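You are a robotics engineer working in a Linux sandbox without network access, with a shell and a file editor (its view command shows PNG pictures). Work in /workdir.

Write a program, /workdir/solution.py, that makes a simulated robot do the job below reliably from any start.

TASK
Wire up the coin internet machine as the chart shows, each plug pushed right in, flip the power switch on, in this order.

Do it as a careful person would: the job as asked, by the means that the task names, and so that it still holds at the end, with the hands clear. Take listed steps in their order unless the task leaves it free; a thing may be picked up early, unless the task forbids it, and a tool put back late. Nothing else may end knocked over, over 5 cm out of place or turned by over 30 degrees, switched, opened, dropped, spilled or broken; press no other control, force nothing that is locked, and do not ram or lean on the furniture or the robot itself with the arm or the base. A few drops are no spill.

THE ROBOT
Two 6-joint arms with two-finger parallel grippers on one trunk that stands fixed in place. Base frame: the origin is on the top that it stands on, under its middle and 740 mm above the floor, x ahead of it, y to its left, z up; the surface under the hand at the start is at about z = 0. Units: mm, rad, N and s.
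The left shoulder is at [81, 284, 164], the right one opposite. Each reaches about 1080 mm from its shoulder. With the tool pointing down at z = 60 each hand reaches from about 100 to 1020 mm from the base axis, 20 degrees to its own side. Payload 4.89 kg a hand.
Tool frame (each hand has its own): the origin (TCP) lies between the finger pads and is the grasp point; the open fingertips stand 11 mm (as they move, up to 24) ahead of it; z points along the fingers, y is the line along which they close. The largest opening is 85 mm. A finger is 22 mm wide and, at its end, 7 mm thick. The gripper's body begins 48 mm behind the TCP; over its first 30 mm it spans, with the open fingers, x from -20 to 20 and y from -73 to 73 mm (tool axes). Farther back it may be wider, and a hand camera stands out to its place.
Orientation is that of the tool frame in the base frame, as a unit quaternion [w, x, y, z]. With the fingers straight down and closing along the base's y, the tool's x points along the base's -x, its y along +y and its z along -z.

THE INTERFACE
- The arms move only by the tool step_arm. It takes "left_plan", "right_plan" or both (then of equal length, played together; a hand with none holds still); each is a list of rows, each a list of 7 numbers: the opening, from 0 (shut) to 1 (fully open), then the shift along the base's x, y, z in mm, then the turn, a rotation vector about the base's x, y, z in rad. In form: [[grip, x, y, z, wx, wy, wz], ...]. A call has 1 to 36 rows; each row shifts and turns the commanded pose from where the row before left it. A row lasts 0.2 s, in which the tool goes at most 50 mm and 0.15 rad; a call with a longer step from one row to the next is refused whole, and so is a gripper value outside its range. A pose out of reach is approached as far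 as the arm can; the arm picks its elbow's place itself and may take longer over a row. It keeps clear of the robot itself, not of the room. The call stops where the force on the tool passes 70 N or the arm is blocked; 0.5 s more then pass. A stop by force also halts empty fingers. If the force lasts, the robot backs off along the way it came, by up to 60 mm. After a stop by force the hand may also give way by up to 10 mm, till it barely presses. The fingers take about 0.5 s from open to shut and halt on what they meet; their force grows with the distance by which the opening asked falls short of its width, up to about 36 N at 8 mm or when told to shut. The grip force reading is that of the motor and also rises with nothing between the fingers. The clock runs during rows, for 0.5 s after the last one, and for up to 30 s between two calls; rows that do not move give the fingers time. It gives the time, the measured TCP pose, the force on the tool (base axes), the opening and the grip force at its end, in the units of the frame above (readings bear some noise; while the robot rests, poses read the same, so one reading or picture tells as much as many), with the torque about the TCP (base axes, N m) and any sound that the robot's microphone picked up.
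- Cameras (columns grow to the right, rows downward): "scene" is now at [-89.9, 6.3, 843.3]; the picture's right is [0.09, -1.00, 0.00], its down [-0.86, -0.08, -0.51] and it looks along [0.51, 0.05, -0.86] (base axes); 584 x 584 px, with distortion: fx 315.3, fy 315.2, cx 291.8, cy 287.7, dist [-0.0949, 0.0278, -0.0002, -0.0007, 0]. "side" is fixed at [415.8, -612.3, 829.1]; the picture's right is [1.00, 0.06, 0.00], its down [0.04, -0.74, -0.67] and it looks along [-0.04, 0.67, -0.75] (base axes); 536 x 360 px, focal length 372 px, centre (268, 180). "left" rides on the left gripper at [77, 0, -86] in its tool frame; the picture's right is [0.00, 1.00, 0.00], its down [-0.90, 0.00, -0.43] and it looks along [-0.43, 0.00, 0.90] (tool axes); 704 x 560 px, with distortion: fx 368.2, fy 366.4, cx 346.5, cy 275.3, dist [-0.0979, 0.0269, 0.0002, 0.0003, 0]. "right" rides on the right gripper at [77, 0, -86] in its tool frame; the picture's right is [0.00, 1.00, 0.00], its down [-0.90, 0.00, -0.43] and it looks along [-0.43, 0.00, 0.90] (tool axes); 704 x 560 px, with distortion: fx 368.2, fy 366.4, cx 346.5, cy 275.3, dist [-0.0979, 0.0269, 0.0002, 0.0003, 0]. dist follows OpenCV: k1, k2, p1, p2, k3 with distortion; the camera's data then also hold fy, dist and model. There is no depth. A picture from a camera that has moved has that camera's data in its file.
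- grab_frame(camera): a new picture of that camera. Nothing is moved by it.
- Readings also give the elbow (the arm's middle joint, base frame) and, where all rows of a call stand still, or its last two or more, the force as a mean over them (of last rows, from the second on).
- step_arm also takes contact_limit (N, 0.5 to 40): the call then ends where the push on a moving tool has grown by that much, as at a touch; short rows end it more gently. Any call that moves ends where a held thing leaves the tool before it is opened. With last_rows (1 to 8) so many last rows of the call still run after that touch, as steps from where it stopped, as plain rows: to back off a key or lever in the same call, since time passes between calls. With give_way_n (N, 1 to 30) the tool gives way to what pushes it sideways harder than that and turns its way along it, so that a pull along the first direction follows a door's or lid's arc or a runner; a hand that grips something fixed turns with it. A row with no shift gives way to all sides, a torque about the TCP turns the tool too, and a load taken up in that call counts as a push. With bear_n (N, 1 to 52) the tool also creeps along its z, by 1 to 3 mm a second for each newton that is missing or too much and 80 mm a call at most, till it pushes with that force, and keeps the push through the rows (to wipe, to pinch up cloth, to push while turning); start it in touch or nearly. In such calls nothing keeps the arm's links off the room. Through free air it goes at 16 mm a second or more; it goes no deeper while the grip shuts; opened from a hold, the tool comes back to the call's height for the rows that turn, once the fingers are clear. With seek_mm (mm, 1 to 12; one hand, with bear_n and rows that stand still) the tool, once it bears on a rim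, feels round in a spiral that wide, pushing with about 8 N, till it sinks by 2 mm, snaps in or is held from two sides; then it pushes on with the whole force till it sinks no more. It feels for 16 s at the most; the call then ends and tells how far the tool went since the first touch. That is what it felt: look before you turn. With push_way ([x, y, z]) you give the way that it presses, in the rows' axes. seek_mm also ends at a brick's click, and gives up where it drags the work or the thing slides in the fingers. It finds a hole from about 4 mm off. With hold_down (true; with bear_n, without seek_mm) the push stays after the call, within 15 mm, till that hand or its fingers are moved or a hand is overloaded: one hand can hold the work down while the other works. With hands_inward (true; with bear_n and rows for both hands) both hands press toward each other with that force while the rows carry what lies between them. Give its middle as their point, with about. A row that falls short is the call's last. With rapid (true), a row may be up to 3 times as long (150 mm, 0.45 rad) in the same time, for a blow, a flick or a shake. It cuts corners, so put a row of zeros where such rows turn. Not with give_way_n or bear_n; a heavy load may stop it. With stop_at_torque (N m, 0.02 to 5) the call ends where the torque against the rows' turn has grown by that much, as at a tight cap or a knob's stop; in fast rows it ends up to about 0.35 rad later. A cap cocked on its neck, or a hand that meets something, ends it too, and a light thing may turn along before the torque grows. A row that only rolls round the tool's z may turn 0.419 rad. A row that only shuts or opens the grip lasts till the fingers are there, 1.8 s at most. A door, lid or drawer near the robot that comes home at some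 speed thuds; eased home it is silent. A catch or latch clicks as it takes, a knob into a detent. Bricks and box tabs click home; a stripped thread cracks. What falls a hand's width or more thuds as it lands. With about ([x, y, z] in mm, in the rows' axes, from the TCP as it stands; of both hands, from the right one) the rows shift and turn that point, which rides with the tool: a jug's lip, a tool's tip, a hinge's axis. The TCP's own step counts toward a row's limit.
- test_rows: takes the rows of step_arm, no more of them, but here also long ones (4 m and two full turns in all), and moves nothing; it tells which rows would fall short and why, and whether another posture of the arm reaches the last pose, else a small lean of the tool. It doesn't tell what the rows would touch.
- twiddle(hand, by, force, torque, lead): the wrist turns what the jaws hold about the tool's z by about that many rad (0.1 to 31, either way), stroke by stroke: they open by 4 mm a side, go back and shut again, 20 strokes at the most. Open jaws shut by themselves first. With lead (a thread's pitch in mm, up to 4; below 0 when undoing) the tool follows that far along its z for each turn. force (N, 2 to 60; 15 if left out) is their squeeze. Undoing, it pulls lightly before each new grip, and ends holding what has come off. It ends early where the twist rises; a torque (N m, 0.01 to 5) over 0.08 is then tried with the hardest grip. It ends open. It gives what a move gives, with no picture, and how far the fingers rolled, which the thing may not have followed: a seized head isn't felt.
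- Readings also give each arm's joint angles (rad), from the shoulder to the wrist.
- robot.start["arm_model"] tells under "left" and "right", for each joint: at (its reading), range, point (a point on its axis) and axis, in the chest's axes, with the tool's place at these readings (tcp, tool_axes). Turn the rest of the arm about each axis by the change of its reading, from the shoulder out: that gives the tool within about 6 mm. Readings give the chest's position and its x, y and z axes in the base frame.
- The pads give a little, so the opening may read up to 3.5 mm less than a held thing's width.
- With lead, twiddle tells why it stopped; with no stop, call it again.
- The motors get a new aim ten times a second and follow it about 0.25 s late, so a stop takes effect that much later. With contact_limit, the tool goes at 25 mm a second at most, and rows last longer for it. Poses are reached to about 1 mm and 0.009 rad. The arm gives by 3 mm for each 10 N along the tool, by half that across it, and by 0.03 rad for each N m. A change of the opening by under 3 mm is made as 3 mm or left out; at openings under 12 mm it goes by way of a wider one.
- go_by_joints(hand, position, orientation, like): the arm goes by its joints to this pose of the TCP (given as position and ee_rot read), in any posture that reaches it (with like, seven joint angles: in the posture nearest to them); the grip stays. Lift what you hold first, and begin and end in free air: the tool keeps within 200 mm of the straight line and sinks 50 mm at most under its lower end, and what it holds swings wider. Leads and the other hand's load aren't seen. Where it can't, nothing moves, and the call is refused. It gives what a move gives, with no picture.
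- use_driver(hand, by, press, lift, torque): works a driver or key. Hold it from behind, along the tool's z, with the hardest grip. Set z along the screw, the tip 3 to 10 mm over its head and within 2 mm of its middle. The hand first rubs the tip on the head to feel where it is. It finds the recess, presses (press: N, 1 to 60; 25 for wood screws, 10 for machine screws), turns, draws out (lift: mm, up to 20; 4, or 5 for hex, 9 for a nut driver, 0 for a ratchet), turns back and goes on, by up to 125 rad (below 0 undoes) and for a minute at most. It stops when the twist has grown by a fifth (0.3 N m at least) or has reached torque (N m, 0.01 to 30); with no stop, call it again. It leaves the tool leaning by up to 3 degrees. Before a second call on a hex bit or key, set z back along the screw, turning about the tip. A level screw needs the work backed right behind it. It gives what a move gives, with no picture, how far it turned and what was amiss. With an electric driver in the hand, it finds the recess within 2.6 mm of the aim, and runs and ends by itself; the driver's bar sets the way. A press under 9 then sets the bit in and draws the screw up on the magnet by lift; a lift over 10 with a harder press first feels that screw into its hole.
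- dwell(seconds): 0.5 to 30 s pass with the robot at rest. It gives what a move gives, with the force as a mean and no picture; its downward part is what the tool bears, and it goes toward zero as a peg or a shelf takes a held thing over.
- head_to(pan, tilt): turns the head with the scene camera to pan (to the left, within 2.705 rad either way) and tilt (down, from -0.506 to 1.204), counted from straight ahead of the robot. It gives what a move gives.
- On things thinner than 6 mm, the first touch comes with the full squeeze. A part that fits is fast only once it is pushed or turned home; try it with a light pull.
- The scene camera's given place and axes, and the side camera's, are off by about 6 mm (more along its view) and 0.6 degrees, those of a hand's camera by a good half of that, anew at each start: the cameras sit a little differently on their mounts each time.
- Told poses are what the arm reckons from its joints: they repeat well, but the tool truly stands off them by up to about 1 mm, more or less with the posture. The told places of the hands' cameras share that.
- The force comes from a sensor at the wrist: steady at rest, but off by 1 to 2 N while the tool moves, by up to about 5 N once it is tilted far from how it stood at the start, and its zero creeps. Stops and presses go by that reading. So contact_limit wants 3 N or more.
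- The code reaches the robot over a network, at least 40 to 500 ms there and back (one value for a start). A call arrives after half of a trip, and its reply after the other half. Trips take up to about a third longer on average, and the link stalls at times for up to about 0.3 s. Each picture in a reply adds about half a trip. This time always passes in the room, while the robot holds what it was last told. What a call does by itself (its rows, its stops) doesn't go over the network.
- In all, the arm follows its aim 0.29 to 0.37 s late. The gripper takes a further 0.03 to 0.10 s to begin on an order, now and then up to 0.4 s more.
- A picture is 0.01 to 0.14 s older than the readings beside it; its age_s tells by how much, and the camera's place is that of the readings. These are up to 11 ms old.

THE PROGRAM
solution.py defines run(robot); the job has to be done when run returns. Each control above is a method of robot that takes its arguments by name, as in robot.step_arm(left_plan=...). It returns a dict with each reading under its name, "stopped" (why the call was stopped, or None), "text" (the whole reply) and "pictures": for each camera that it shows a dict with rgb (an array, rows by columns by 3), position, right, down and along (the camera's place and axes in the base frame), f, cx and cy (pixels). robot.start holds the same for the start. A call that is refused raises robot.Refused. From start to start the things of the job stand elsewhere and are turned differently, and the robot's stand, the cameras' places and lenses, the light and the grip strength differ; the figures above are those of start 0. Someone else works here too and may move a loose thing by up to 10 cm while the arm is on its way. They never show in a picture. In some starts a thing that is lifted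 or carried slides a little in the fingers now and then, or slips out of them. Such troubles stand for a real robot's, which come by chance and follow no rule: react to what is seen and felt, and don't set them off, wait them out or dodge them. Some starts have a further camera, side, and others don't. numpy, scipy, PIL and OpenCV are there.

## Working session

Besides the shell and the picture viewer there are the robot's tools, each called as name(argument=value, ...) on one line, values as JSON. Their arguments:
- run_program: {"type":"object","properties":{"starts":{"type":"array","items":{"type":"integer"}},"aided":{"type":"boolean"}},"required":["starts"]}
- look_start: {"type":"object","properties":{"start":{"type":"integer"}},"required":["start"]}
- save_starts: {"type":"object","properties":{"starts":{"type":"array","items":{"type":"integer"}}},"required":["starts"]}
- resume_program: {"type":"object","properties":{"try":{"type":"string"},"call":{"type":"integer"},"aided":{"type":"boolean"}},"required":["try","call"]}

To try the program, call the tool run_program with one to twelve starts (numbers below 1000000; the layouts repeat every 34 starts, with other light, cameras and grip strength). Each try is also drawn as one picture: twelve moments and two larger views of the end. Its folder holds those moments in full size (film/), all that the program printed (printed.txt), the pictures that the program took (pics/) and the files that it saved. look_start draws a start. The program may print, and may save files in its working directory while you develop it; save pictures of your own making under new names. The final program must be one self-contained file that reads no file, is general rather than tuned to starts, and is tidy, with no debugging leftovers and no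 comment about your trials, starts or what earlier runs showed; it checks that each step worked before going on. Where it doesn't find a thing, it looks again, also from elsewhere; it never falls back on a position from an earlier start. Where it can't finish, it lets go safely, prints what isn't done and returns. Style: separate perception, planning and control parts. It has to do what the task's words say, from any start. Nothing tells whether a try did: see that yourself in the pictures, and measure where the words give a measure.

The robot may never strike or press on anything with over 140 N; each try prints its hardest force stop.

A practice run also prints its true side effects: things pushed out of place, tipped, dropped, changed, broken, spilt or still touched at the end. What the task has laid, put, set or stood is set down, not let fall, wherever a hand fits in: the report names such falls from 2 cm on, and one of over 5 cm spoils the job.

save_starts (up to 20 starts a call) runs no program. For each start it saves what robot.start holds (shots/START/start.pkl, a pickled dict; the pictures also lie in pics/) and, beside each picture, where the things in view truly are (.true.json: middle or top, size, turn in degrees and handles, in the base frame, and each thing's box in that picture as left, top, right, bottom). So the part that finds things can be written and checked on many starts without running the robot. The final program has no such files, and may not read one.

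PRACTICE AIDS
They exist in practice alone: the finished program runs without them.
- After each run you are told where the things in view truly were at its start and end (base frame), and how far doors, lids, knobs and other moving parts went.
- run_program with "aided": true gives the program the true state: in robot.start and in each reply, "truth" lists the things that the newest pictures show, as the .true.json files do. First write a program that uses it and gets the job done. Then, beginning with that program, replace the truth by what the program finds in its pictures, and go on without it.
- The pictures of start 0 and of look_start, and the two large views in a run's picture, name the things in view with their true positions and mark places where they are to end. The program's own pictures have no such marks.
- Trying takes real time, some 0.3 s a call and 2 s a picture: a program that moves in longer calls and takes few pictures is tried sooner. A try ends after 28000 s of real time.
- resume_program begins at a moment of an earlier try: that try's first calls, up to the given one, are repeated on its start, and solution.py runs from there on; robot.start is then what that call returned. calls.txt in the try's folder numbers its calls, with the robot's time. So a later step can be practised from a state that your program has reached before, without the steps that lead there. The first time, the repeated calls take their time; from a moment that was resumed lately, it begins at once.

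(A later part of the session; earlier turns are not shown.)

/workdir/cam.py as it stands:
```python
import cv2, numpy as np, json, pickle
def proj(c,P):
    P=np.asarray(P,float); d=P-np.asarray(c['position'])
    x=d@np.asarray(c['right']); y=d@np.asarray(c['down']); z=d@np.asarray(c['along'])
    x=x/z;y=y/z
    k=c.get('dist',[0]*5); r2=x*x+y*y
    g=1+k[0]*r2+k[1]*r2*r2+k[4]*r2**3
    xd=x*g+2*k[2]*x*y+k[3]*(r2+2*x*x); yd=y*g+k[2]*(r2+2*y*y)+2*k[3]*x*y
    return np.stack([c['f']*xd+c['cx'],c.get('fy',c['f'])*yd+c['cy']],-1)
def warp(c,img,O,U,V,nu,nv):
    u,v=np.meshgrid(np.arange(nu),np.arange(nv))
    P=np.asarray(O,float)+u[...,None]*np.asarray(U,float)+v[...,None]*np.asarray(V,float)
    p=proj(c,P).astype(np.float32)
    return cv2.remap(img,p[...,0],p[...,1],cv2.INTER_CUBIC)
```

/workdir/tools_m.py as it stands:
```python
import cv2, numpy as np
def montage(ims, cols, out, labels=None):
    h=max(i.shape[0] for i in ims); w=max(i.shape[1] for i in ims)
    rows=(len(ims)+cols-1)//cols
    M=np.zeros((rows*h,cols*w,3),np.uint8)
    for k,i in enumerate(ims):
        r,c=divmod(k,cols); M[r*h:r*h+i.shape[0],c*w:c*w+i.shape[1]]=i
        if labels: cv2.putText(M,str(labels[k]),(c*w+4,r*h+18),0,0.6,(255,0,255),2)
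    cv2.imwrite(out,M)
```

View /workdir/tmp/a.png

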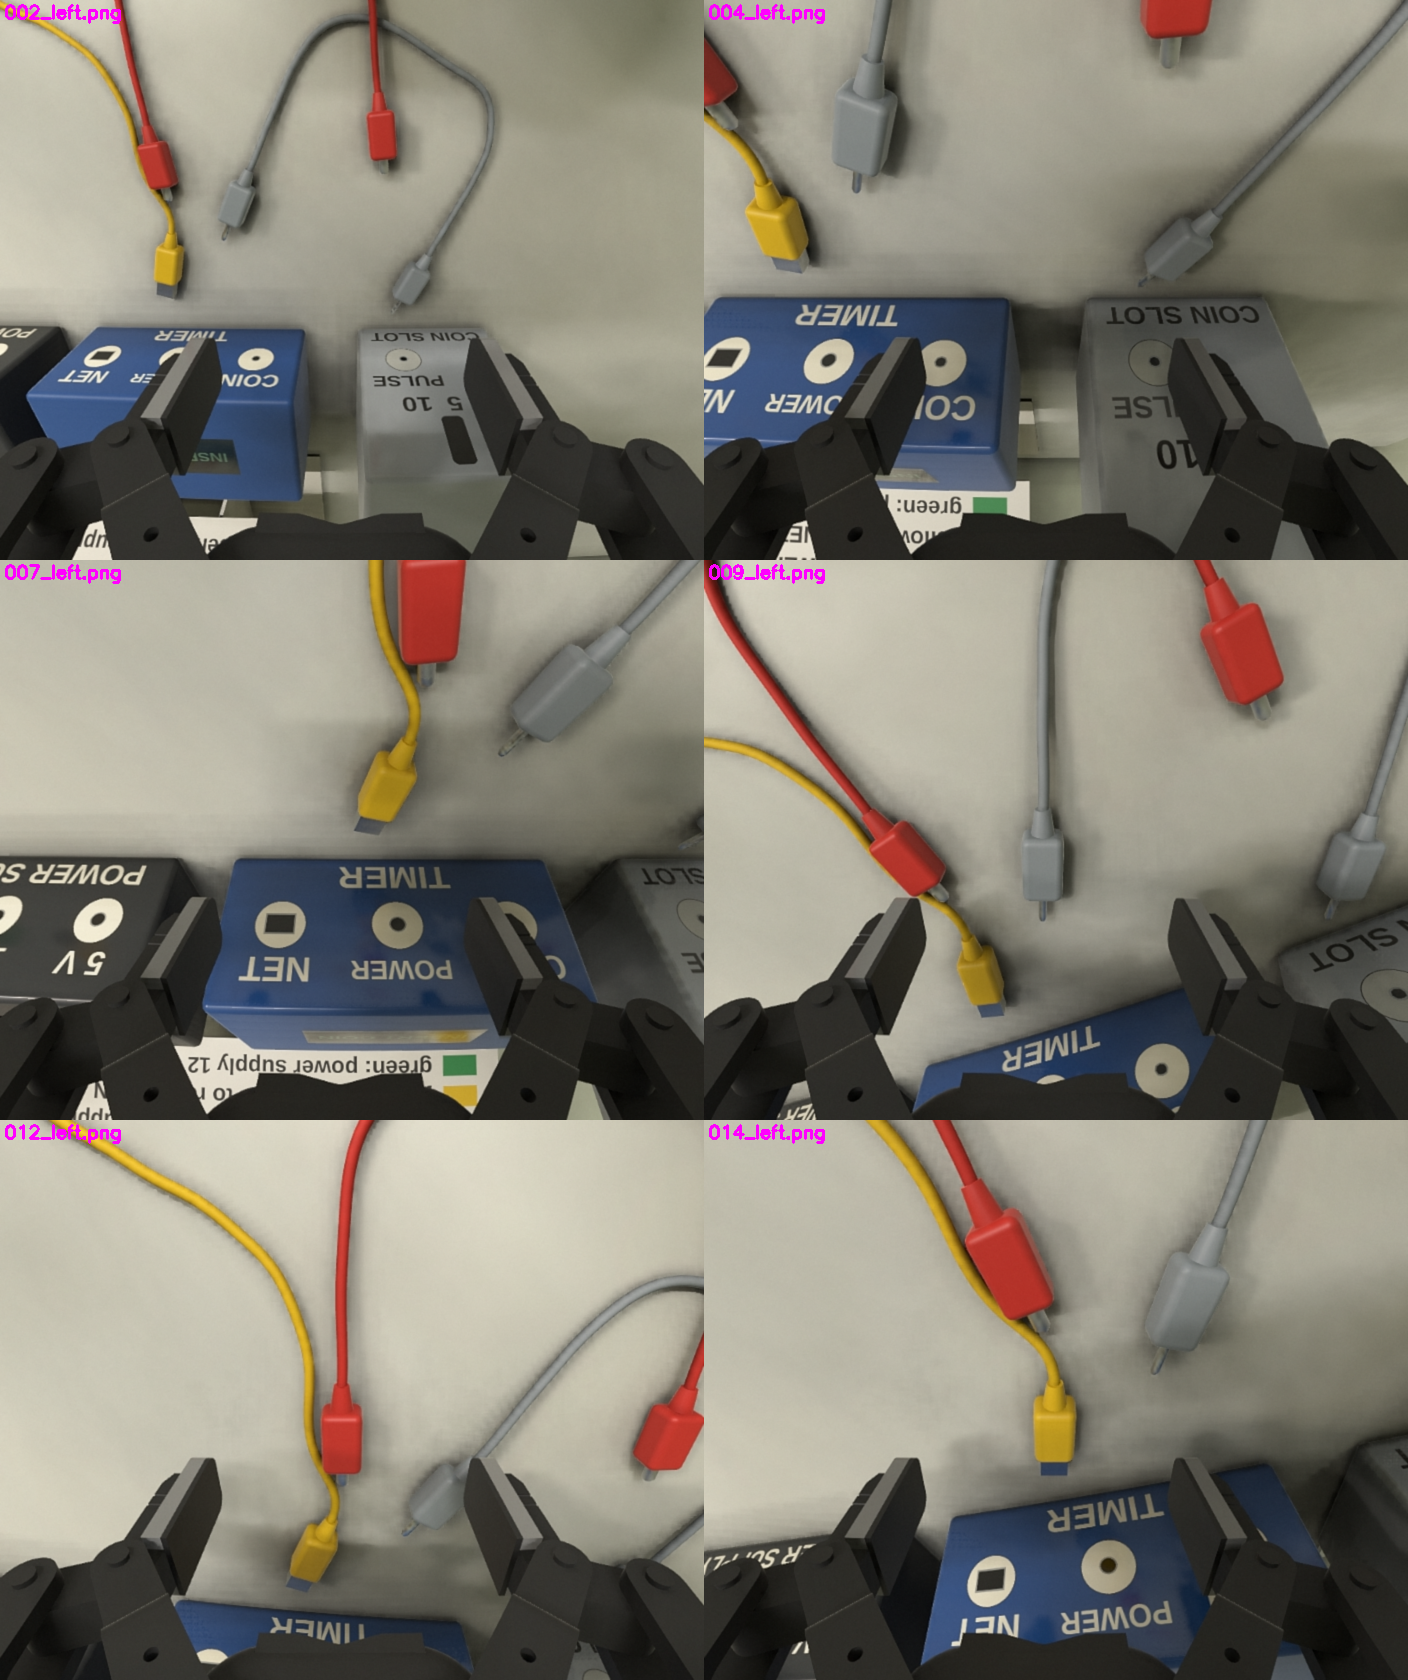

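View /workdir/tmp/b.png

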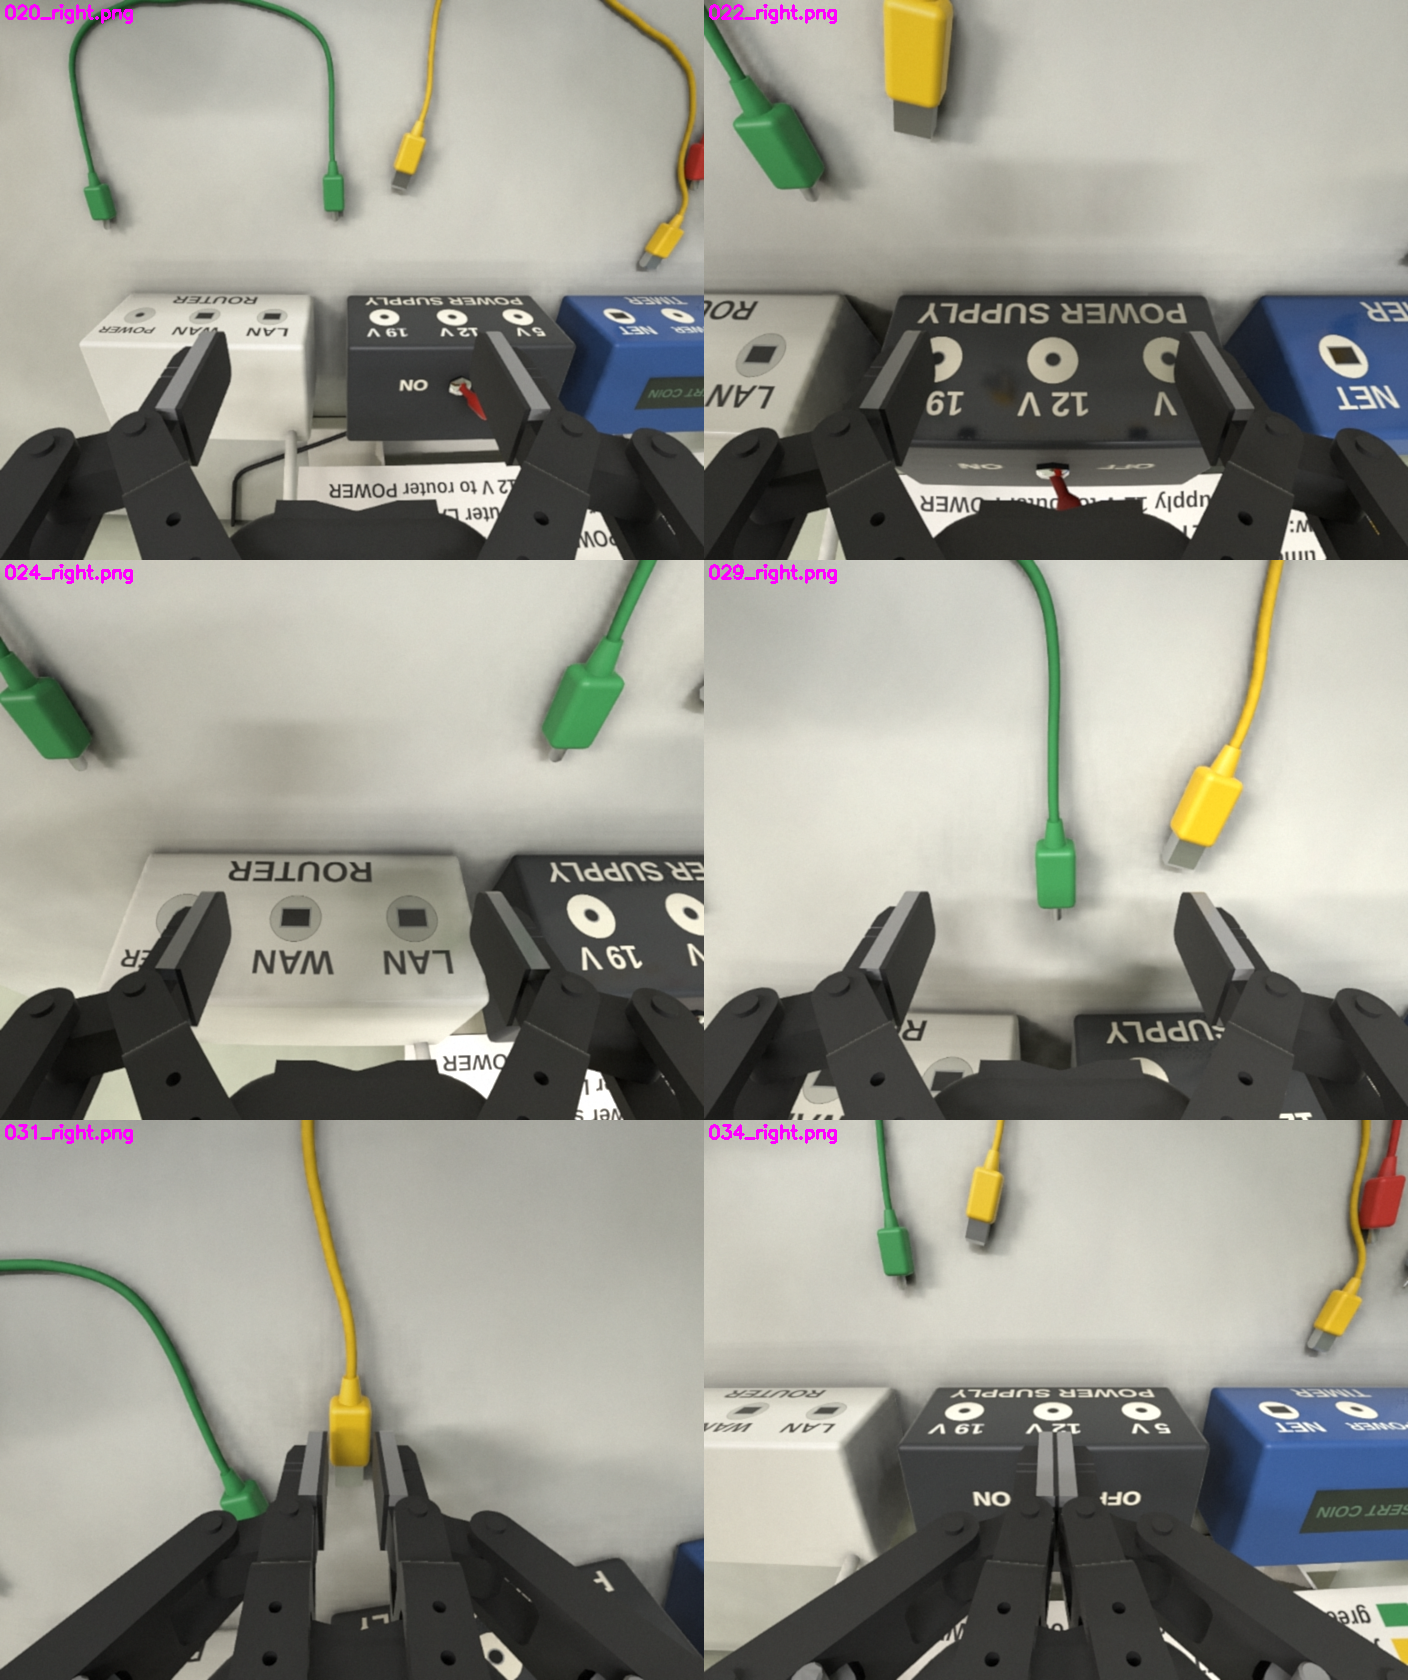

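```bash
cd /workdir; python3 -c "
from tools_m import *
from cam import *
ims=[]
for n in ['002_left','004_left','007_left','020_right','022_right','024_right','034_right']:
    c=json.load(open(f'runs/003_start0/pics/{n}.json')); im=cv2.imread(f'runs/003_start0/pics/{n}.png')
    w=warp(c,im,[423,400,140],[0,-.4,0],[0,0,-.4],1800,380 if 'left' in n else 380)
    if 'right' in n: w=w[120:]
    ims.append(w)
ims=[ims[0],ims[2][120:],ims[3],ims[5],ims[6]]
M=np.vstack(ims)
for y in range(400,-320,-50):
    u=int((400-y)/.4); cv2.line(M,(u,0),(u,12),(255,0,255),1); cv2.putText(M,str(y),(u+2,14),0,.45,(255,0,255))
cv2.imwrite('tmp/a.png',M)
import numpy as np
from collections import defaultdict
for s in range(34):
    T={}
    for cn in ['scene','left','right','side']:
        try:
            for t in json.load(open(f'shots/{s}/pics/000_{cn}.true.json'))['things']: T[t['name'],tuple(t['centre'])]=t
        except Exception as e: pass
    sw=[t for t in T.values() if t['name']=='power switch'][0]['pivot']
    print(s,sw[:2],' '.join('%s(%d,%d,%d|%d,%d)'%(t['name'][:3],*t['centre'],t['yaw']+90,t['tilt']) for t in T.values() if 'plug' in t['name']))
"
```

```text
0 [463.0, -15.0] gre(389,346,7|-26,90) gre(331,229,7|-26,90) red(287,322,7|7,89) red(303,183,7|7,90) yel(373,176,7|-16,90) yel(307,-54,7|-16,90) gre(335,-111,7|2,90) gre(341,-301,7|2,90)
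1 [463.0, -115.0] gre(286,379,7|7,90) gre(301,250,7|7,90) red(325,86,7|15,90) red(360,-50,7|15,90) yel(313,137,7|7,90) yel(342,-101,7|7,90) gre(349,-288,7|-18,90) gre(289,-468,7|-18,90)
2 [463.0, -65.0] gre(368,441,7|-34,90) gre(295,333,7|-34,90) red(390,335,7|-8,90) red(370,197,7|-8,90) yel(364,84,7|0,90) yel(363,-156,7|0,90) gre(313,-212,7|-36,90) gre(201,-366,7|-36,90)
3 [463.0, -165.0] gre(384,315,7|-9,90) gre(363,186,7|-9,90) red(350,65,7|4,90) red(361,-75,7|4,90) yel(253,46,7|9,90) yel(289,-191,7|9,90) gre(319,-229,7|1,90) gre(321,-419,7|1,90)
4 [463.0, -65.0] gre(381,323,7|-22,90) gre(332,203,7|-22,90) red(269,123,7|14,90) red(303,-13,7|13,89) yel(375,145,7|-2,90) yel(367,-95,7|-2,90) gre(350,-232,7|32,90) gre(452,-393,7|32,90)
5 [463.0, -65.0] gre(305,462,7|4,90) gre(315,332,7|4,90) red(332,153,7|-9,90) red(311,14,7|-9,90) yel(338,58,7|8,90) yel(369,-180,7|7,90) gre(356,-223,7|0,90) gre(356,-413,7|0,90)
6 [463.0, -65.0] gre(258,420,7|38,90) gre(338,317,7|38,90) red(382,257,7|-33,90) red(306,140,7|-33,90) yel(286,80,7|13,90) yel(338,-154,7|13,90) gre(269,-252,7|17,90) gre(325,-433,7|17,90)
7 [463.0, -65.0] gre(201,311,7|21,90) gre(247,189,7|21,90) red(258,123,7|1,90) red(260,-17,7|1,89) yel(351,179,7|-1,90) yel(347,-61,7|-1,90) gre(281,-122,7|-5,90) gre(263,-311,7|-5,90)
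8 [463.0, -65.0] gre(346,411,7|22,90) gre(394,291,7|22,90) red(316,259,7|14,90) red(351,123,7|14,90) yel(353,57,7|5,90) yel(373,-182,7|5,90) gre(323,-259,7|9,90) gre(352,-447,7|9,90)
9 [413.0, -115.0] gre(316,305,7|31,90) gre(383,194,7|31,90) red(243,168,7|-20,90) red(195,37,7|-20,90) yel(326,2,7|-2,90) yel(319,-238,7|-2,90) gre(310,-288,7|30,90) gre(406,-452,7|30,90)
10 [463.0, -65.0] gre(205,305,7|26,90) gre(263,189,7|26,90) red(357,288,7|5,90) red(368,148,7|5,90) yel(340,83,7|3,90) yel(352,-157,7|3,90) gre(366,-287,7|13,90) gre(409,-472,7|13,90)
11 [463.0, -65.0] gre(322,333,7|-25,90) gre(267,215,7|-24,89) red(348,274,7|-18,90) red(306,141,7|-18,90) yel(379,96,7|-19,90) yel(302,-131,7|-19,90) gre(297,-251,7|6,90) gre(318,-440,7|6,90)
12 [463.0, -65.0] gre(334,415,7|-25,90) gre(279,297,7|-25,90) red(305,127,7|22,90) red(358,-4,7|23,90) yel(377,154,7|-12,90) yel(307,-74,7|-18,90) gre(348,-309,7|36,90) gre(459,-463,7|36,90)
13 [463.0, -65.0] gre(317,319,7|-9,90) gre(296,191,7|-9,90) red(290,262,7|20,90) red(337,130,7|20,90) yel(371,43,7|-30,90) yel(253,-166,7|-30,90) gre(352,-147,7|-13,90) gre(310,-332,7|-13,90)
14 [463.0, -65.0] gre(309,336,7|-15,90) gre(276,210,7|-15,90) red(304,274,7|-1,90) red(302,134,7|-1,90) yel(297,77,7|7,90) yel(328,-161,7|7,90) gre(262,-150,7|-24,90) gre(179,-322,7|-24,90)
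15 [413.0, -65.0] gre(391,444,7|-20,90) gre(347,322,7|-20,90) red(259,254,7|1,90) red(262,114,7|1,90) yel(264,62,7|-12,90) yel(216,-173,7|-12,90) gre(283,-100,7|-27,90) gre(197,-270,7|-27,90)
16 [463.0, -65.0] gre(347,460,7|-6,90) gre(333,331,7|-6,90) red(293,144,7|-15,90) red(258,9,7|-15,89) yel(326,47,7|4,90) yel(343,-192,7|4,90) gre(274,-248,7|25,90) gre(353,-421,7|25,90)
17 [463.0, -65.0] gre(405,453,7|-26,90) gre(347,337,7|-26,90) red(258,161,7|5,90) red(271,22,7|5,89) yel(338,78,7|2,90) yel(346,-162,7|2,90) gre(330,-244,7|13,90) gre(373,-429,7|13,90)
18 [463.0, -65.0] gre(388,490,7|6,90) gre(401,360,7|6,90) red(321,136,7|-23,90) red(267,7,7|-23,89) yel(376,81,7|-17,90) yel(306,-148,7|-17,90) gre(327,-207,7|-26,90) gre(242,-377,7|-26,90)
19 [463.0, -65.0] gre(428,442,7|-30,90) gre(362,330,7|-30,90) red(329,234,7|-19,90) red(284,101,7|-19,90) yel(261,163,7|11,89) yel(308,-75,7|10,90) gre(316,-219,7|14,90) gre(361,-404,7|14,90)
20 [463.0, -65.0] gre(300,443,7|8,90) gre(318,314,7|8,90) red(347,123,7|-29,90) red(280,-1,7|-28,90) yel(324,64,7|-12,90) yel(265,-169,7|-11,90) gre(270,-119,7|6,90) gre(296,-308,7|8,90)
21 [463.0, -65.0] gre(308,294,7|15,90) gre(341,168,7|15,90) red(313,236,7|-14,90) red(287,98,7|-11,90) yel(359,76,7|-17,90) yel(289,-154,7|-17,90) gre(253,-285,7|39,90) gre(373,-433,7|39,90)
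22 [463.0, -65.0] gre(183,293,7|34,90) gre(256,185,7|34,90) red(362,126,7|-24,90) red(294,3,7|-23,90) yel(320,44,7|-3,90) yel(282,-190,7|-3,90) gre(373,-155,7|-5,90) gre(357,-345,7|-5,90)
23 [463.0, -65.0] gre(322,436,7|33,90) gre(393,327,7|33,90) red(363,271,7|-27,89) red(299,146,7|-27,90) yel(331,76,7|1,90) yel(335,-164,7|1,90) gre(315,-110,7|-29,90) gre(217,-272,7|-32,90)
24 [463.0, -165.0] gre(275,296,7|-27,90) gre(216,180,7|-27,90) red(283,48,7|2,90) red(287,-92,7|2,89) yel(367,-36,7|-16,90) yel(301,-267,7|-16,90) gre(352,-325,7|-17,90) gre(298,-507,7|-17,90)
25 [463.0, -65.0] gre(386,321,7|-2,90) gre(381,191,7|-2,90) red(287,164,7|-2,89) red(282,24,7|-2,90) yel(378,151,7|-18,90) yel(303,-77,7|-18,90) gre(374,-249,7|34,90) gre(480,-406,7|34,90)
26 [413.0, -65.0] gre(368,464,7|-30,90) gre(302,351,7|-30,90) red(300,159,7|1,90) red(299,19,7|2,90) yel(331,107,7|-6,90) yel(305,-132,7|-6,90) gre(333,-288,7|-2,90) gre(328,-478,7|-2,90)
27 [463.0, -65.0] gre(262,328,7|10,90) gre(285,200,7|10,90) red(227,155,7|18,90) red(269,21,7|18,90) yel(371,172,7|3,90) yel(383,-67,7|3,90) gre(256,-123,7|-34,90) gre(150,-280,7|-34,90)
28 [463.0, -65.0] gre(382,291,7|-13,90) gre(353,165,7|-14,90) red(295,247,7|-4,89) red(286,107,7|-5,90) yel(258,165,7|24,90) yel(352,-50,7|25,90) gre(334,-221,7|-15,90) gre(285,-404,7|-15,90)
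29 [463.0, -65.0] gre(421,455,7|-13,90) gre(393,328,7|-13,90) red(366,235,7|-22,90) red(307,109,7|-25,90) yel(357,167,7|-25,90) yel(254,-50,7|-26,90) gre(368,-246,7|-31,90) gre(271,-409,7|-31,90)
30 [463.0, -65.0] gre(243,315,7|4,90) gre(252,185,7|4,90) red(325,126,7|-29,90) red(256,4,7|-29,89) yel(351,71,7|-10,90) yel(308,-165,7|-10,90) gre(284,-255,7|19,90) gre(345,-435,7|19,90)
31 [463.0, -65.0] gre(410,447,7|-23,90) gre(359,327,7|-23,90) red(334,217,7|-33,90) red(258,99,7|-33,90) yel(347,101,7|8,90) yel(380,-137,7|8,90) gre(269,-93,7|-8,89) gre(240,-281,7|-9,90)
32 [463.0, -65.0] gre(337,470,7|34,90) gre(409,362,7|34,90) red(368,275,7|-9,90) red(346,136,7|-9,90) yel(329,65,7|4,90) yel(345,-174,7|4,90) gre(278,-147,7|27,89) gre(365,-316,7|27,90)
33 [413.0, -115.0] gre(213,292,7|-5,90) gre(185,155,7|-13,89) red(240,204,7|1,90) red(243,64,7|1,90) yel(271,17,7|-17,90) yel(200,-212,7|-17,90) gre(317,-200,7|-22,90) gre(247,-377,7|-22,90)
```

View /workdir/tmp/a.png

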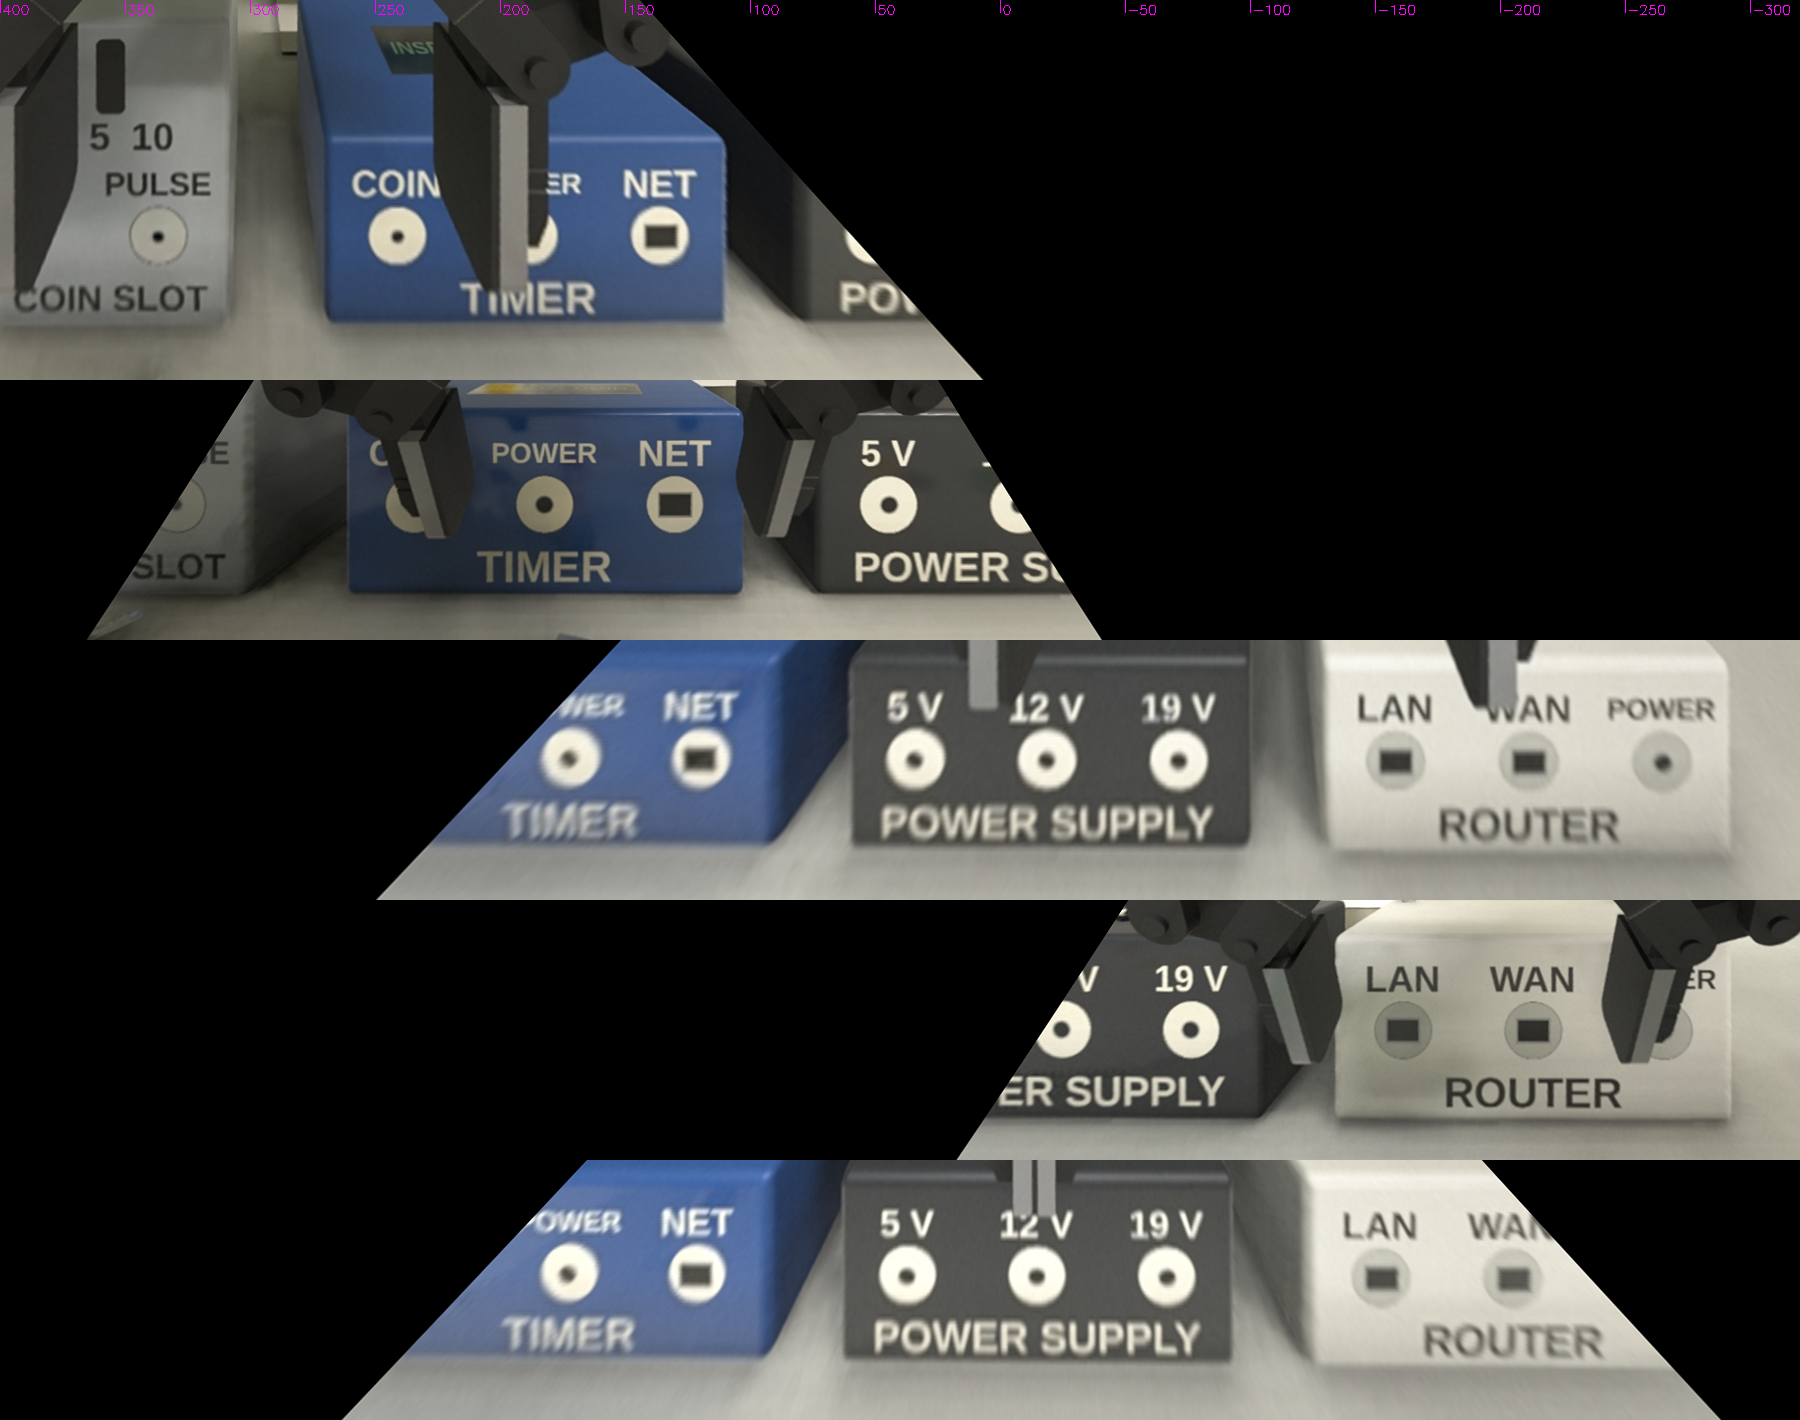

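```bash
cd /workdir; cat > ba0.py <<'E'
from cam import *
from scipy.optimize import least_squares
from scipy.spatial.transform import Rotation as Rot
obs={'002_left':{0:(403,358),1:(256,359),3:(101,356)},
'004_left':{0:(449,361),1:(237,362),2:(125,360)},
'007_left':{2:(397,364),3:(280,363),4:(98,360)},
'009_left':{0:(694,432),1:(457,509)},
'014_left':{2:(404,446),3:(287,460)},
'020_right':{2:(677,314),3:(620,315),4:(517,317),5:(451,316),6:(384,316),7:(271,316),8:(204,315),9:(140,315)},
'022_right':{3:(639,355),4:(464,358),5:(348,359),6:(234,358),7:(57,354)},
'024_right':{5:(690,353),6:(591,355),7:(411,357),8:(296,357)},
'034_right':{2:(652,289),3:(574,290),4:(437,291),5:(349,291),6:(261,291),7:(121,290),8:(43,290)}}
D=[]
for n,o in obs.items():
    c=json.load(open(f'runs/003_start0/pics/{n}.json')); im=cv2.imread(f'runs/003_start0/pics/{n}.png').astype(float).mean(2)
    for k,(u,v) in o.items():
        r=14 if k in(3,7,8) else 7
        if n[:3] in('002','020','034'): r=r*2//3
        rv=r if n[:3] not in('002','020','034') else (7 if k in (3,7,8) else 4)
        for it in range(3):
            u0,v0=int(round(u)),int(round(v))
            p=im[v0-rv:v0+rv+1,u0-r:u0+r+1]
            t=(np.percentile(p,90)+p.min())/2
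            m=(p<t).astype(np.uint8); nl,L=cv2.connectedComponents(m); l=L[rv,r]
            if l==0: l=L.flat[np.argmin(p)]
            yy,xx=np.nonzero(L==l); u,v=u0-r+xx.mean(),v0-rv+yy.mean()
        D.append((n,c,k,np.array([u,v])))
def adj(c,d):
    R=np.array([c['right'],c['down'],c['along']]).T
    R2=R@Rot.from_rotvec(d[3:]).as_matrix()
    return dict(c,position=np.array(c['position'])+R@d[:3],right=R2[:,0],down=R2[:,1],along=R2[:,2])
def res(x):
    r=[]
    for n,c,k,uv in D:
        d=x[12:18] if 'left' in n else x[18:24]
        r+=list((proj(adj(c,d),[x[10],x[k],x[11]])-uv)/.5)
    for d in(x[12:18],x[18:24]): r+=list(d[:3]/2.5)+list(d[3:]/.005)
    return np.array(r)
x0=np.r_[337,241,188,136,40,-15,-70,-160,-210,-265,430,40,np.zeros(12)]
s=least_squares(res,x0);np.set_printoptions(precision=3,suppress=True,linewidth=200);print(s.x,s.fun*.5)
print(np.sqrt(np.diag(np.linalg.inv(s.jac.T@s.jac))))
E
python3 ba0.py
```

```text
[ 340.66   240.645  185.594  130.575   40.694  -14.59   -70.068 -159.686 -214.769 -270.005  426.655   40.078    1.743   -1.511   -3.96    -0.       0.001   -0.      -1.571   -0.156   -5.785   -0.003
    0.006   -0.003] [ 0.088  0.116  0.221  0.13   0.139 -0.201  0.002 -0.32   0.031 -0.404 -0.388 -0.18   0.214  0.097  0.113 -0.089  0.071  0.372 -0.095 -0.121 -0.214 -0.136  0.179  0.492 -0.196  0.241 -0.136 -0.011
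  0.109  0.112  0.643  0.212  0.385 -0.201  0.016 -0.149  0.183  0.22   0.073 -0.256  0.002 -0.109 -0.431 -0.483 -0.862 -0.911 -0.238 -0.164  1.305 -0.243 -0.856  0.247  0.175  0.028 -0.416  0.185
  0.426  0.388 -0.081  0.332  0.149  0.154  0.469  0.227  0.533  0.24  -0.167  0.094 -1.211  0.176  0.308  0.079  0.06  -0.042  0.349 -0.302 -0.792 -0.046  0.089 -0.004 -0.314 -0.031 -1.157 -0.265
  0.595 -0.265]
[0.79  0.847 0.842 0.864 0.886 0.89  0.897 0.909 0.914 0.998 0.337 0.474 0.855 0.645 0.496 0.003 0.002 0.001 0.931 0.632 0.513 0.002 0.001 0.001]
```

```bash
cd /workdir; cat >> ba0.py <<'E'
from tools_m import *
ims=[]
for n,ctr,yaw in [('009_left',(331,229),-26),('012_left',(303,183),7),('002_left',(287,322),7),('014_left',(373,176),-16),('029_right',(335,-111),2),('031_right',(307,-54),-16),('029_right',(307,-54),-16),('022_right',(307,-54),-16)]:
  for z in (14,7):
    c=json.load(open(f'runs/003_start0/pics/{n}.json')); im=cv2.imread(f'runs/003_start0/pics/{n}.png')
    c=adj(c,s.x[12:18] if 'left' in n else s.x[18:24])
    a=np.radians(yaw);U=np.array([np.cos(a),np.sin(a),0]);V=np.array([np.sin(a),-np.cos(a),0])
    w=warp(c,im,np.r_[ctr,z]-40*U-14*V,U/8,V/8,640,224)
    for t in range(-40,41,5): cv2.line(w,((t+40)*8,0),((t+40)*8,20 if t%10==0 else 10),(255,0,255) if t else (0,0,255),1); cv2.line(w,((t+40)*8,108),((t+40)*8,116),(255,0,255),1)
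    for t in(-8,8): cv2.line(w,(0,(t+14)*8),(30,(t+14)*8),(255,0,255),1)
    ims.append(w)
montage(ims,2,'tmp/a.png')
E
python3 ba0.py >/dev/null
```

```text
(no output)
```

View /workdir/tmp/a.png

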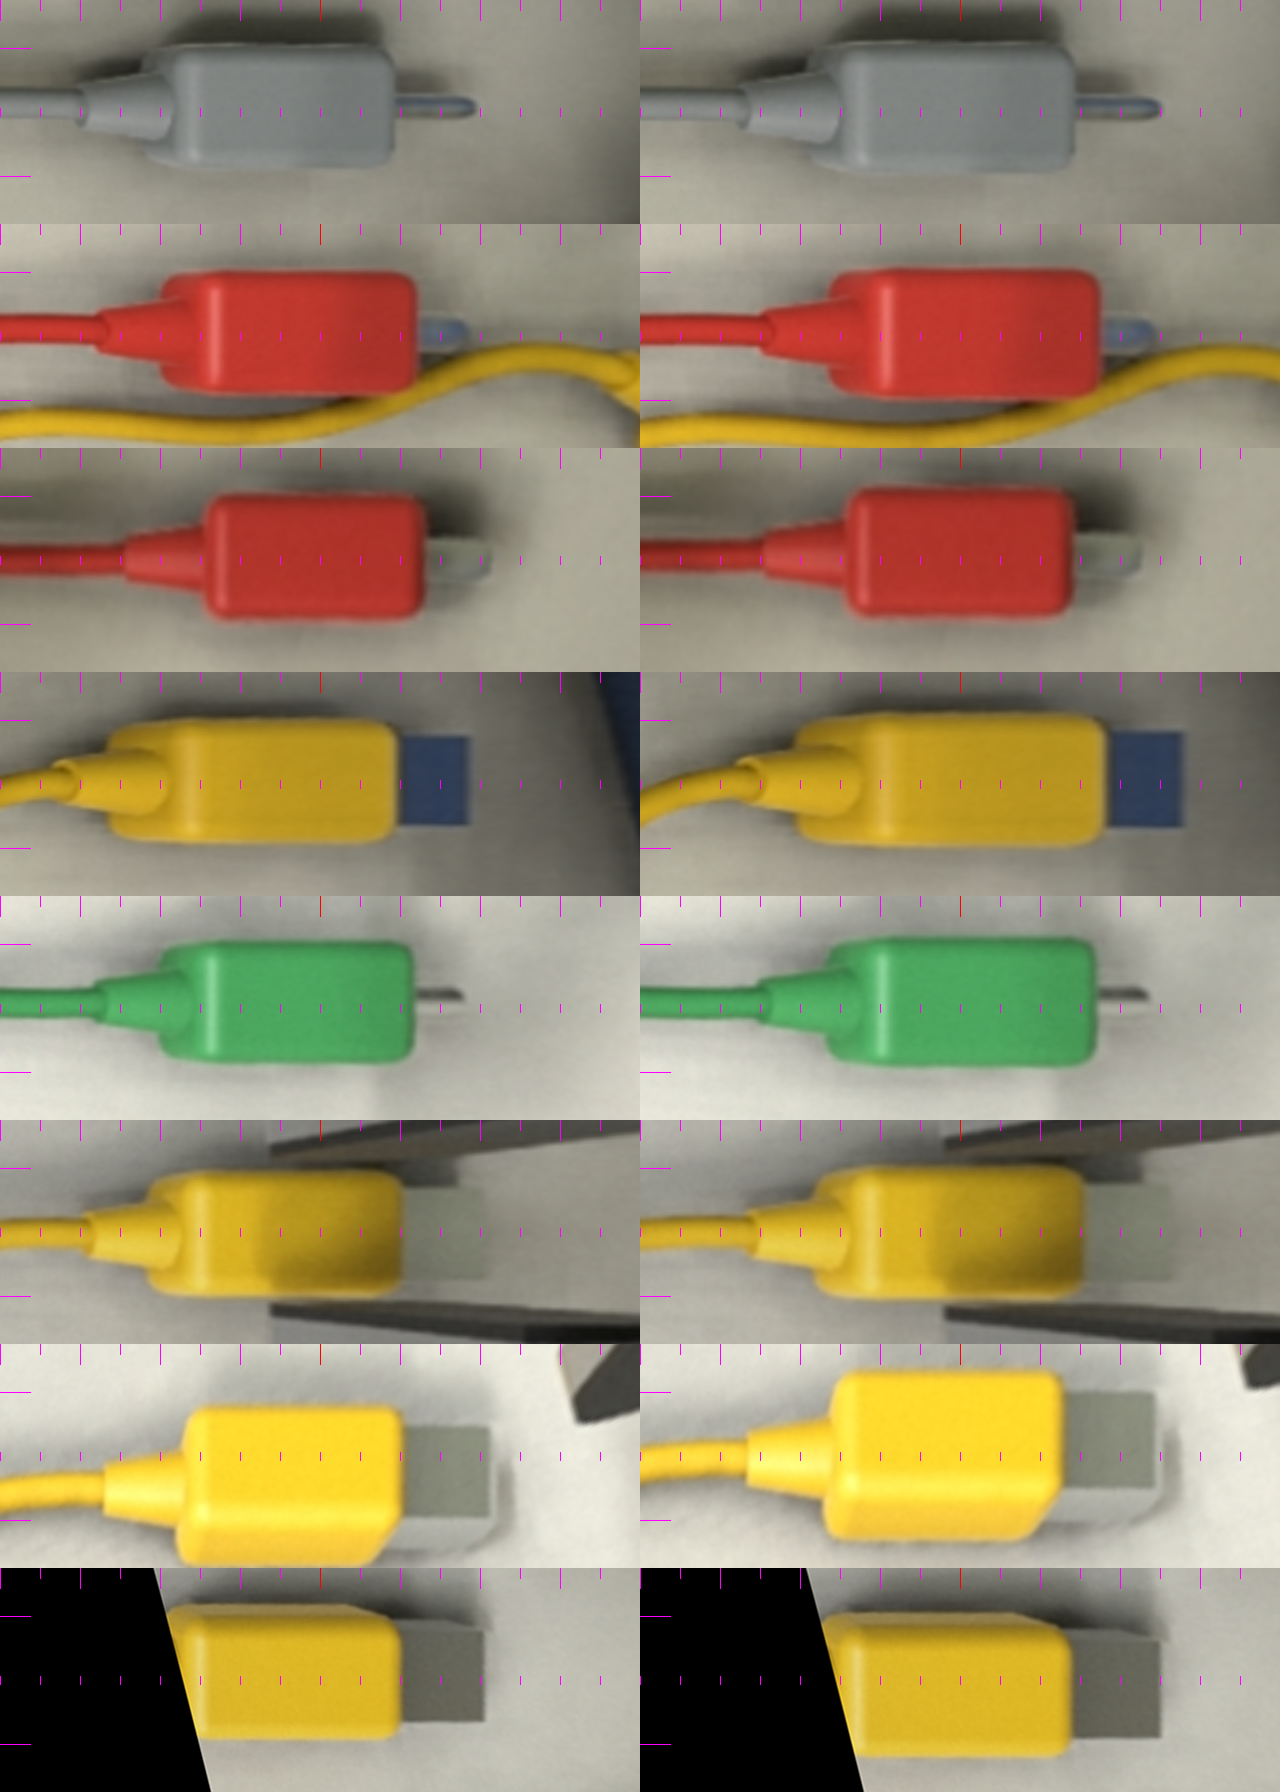

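```bash
cd /workdir; cat > devlib.py <<'E'
import numpy as np, os, sys, time, pickle
from scipy.spatial.transform import Rotation as Rot
np.set_printoptions(precision=1,suppress=True,linewidth=200)
def R_of(q): return Rot.from_quat([q[1],q[2],q[3],q[0]]).as_matrix()
DOWN=np.diag([-1.,1,-1])
def Rz(a): return Rot.from_euler('z',a,degrees=True).as_matrix()
def ori(tilt,yaw=0): return Rz(yaw)@Rot.from_euler('y',-tilt,degrees=True).as_matrix()@DOWN
class A:
    def __init__(s,robot): s.r=robot; s.last=robot.start; s.g={'left':1,'right':1}; s.truth=robot.start.get('truth'); s.n=0
    def pose(s,h): return np.array(s.last[h+'_position']),R_of(s.last[h+'_ee_rot'])
    def step(s,h,rows,tag='',**kw):
        t=time.time()
        s.last=s.r.step_arm(**{h+'_plan':[[float(x) for x in r] for r in rows]},**kw); L=s.last
        extra=[l for l in L['text'].split('\n') if not l.startswith(('time_s','left_','right_','chest','head','left j','right j'))]
        print(tag,h,L[h+'_position'],'F',L[h+'_contact_force'],'T',L[h+'_torque'],'w',L[h+'_gripper_width'],L[h+'_grip_force'],L['stopped'],extra,L['time_s'],'%.1f'%(time.time()-t))
        return L
    def move(s,h,p,R=None,g=None,v=45,tag='',**kw):
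        p0,R0=s.pose(h)
        if R is None: R=R0
        if g is not None: s.g[h]=g
        d=np.array(p)-p0; w=Rot.from_matrix(R@R0.T).as_rotvec()
        n=int(max(1,np.ceil(np.linalg.norm(d)/v),np.ceil(np.linalg.norm(w)/.14)))
        rows=[[s.g[h],*(d/n),*(w/n)] for _ in range(n)]+[[s.g[h],0,0,0,0,0,0]]
        return s.step(h,rows,tag,**kw)
    def grip(s,h,g):
        s.g[h]=g; return s.step(h,[[g,0,0,0,0,0,0]]*2,'grip')
    def look(s,c,name=None):
        r=s.r.grab_frame(camera=c); s.truth=r.get('truth'); s.n+=1
        pickle.dump((r['pictures'][c],s.pose(c) if c in s.g else None,s.last.get(c+'_gripper_width')),open(f'v{s.n:03d}_{c}.pkl','wb'))
        if name: print('  pic',s.n,[(t['centre'],t['yaw']+90,t['tilt'],t['foot_top_z']) for t in s.truth if t['name']==name])
        return r
E
cat > solution.py <<'E'
import sys; sys.path.insert(0,'/workdir')
from devlib import *
PIN={'grey':14,'red':10,'green':10,'yellow':13}
def plug_in(a,h,col,side,ys,tilt=15,off=(0,0),seek=4):
    a.look('scene'); P=sorted([t for t in a.truth if t['name']==col+' plug'],key=lambda t:-t['centre'][1])[side]
    yaw=P['yaw']+90; u=Rz(yaw)[:,0]; body=np.array(P['centre'])+u*(10-PIN[col])/2
    R=ori(tilt,yaw); tipc=body-2*u; tipc[2]=2+11*np.sin(np.radians(tilt))
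    p=tipc-R[:,2]*23.5
    a.move(h,[p[0]-10,p[1],130],R,g=.38)
    a.move(h,p-R[:,2]*35,R); a.look(h,col+' plug')
    a.move(h,p,R,v=15); a.grip(h,0); a.look(h,col+' plug')
    p,R=a.pose(h); inh=R.T@(body-p); print('inhand',inh)
    a.move(h,p+[-10,0,45],R,v=20)
    R=ori(tilt,0); tgt=np.array([427-14-PIN[col]-4,ys+off[0],40+off[1]])-R@inh
    a.move(h,tgt+[-15,0,10],R,v=25); a.move(h,tgt,R,v=10); a.look(h,col+' plug')
    a.move(h,tgt+[22,0,0],R,v=2,contact_limit=4,tag='touch'); a.look(h,col+' plug')
    a.step(h,[[0]*7]*5,'seek',bear_n=30,seek_mm=seek,push_way=[1,0,0]); a.look(h,col+' plug')
    a.step(h,[[0]*7]*8,'bear',bear_n=45,push_way=[1,0,0]); a.look(h,col+' plug')
    a.grip(h,.38); p,R=a.pose(h); a.move(h,p+[-15,0,50]); a.look(h,col+' plug')
    a.move(h,p+[-40,0,90])
def run(robot):
    a=A(robot)
    for g in (0,.2,.38):
        a.move('right',[330,-200,45],ori(0),g=g)
        a.move('right',[330,-200,15],v=2,contact_limit=3,tag='table')
    a.move('right',[330,-300,200])
    plug_in(a,'left','grey',0,340)
    plug_in(a,'left','grey',1,240,off=(1.5,1.5))
    plug_in(a,'left','yellow',0,130)
    plug_in(a,'left','red',1,40)
    plug_in(a,'left','red',0,185,off=(-1.5,-1.5))
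    a.look('scene')
E
```

```text
(no output)
```

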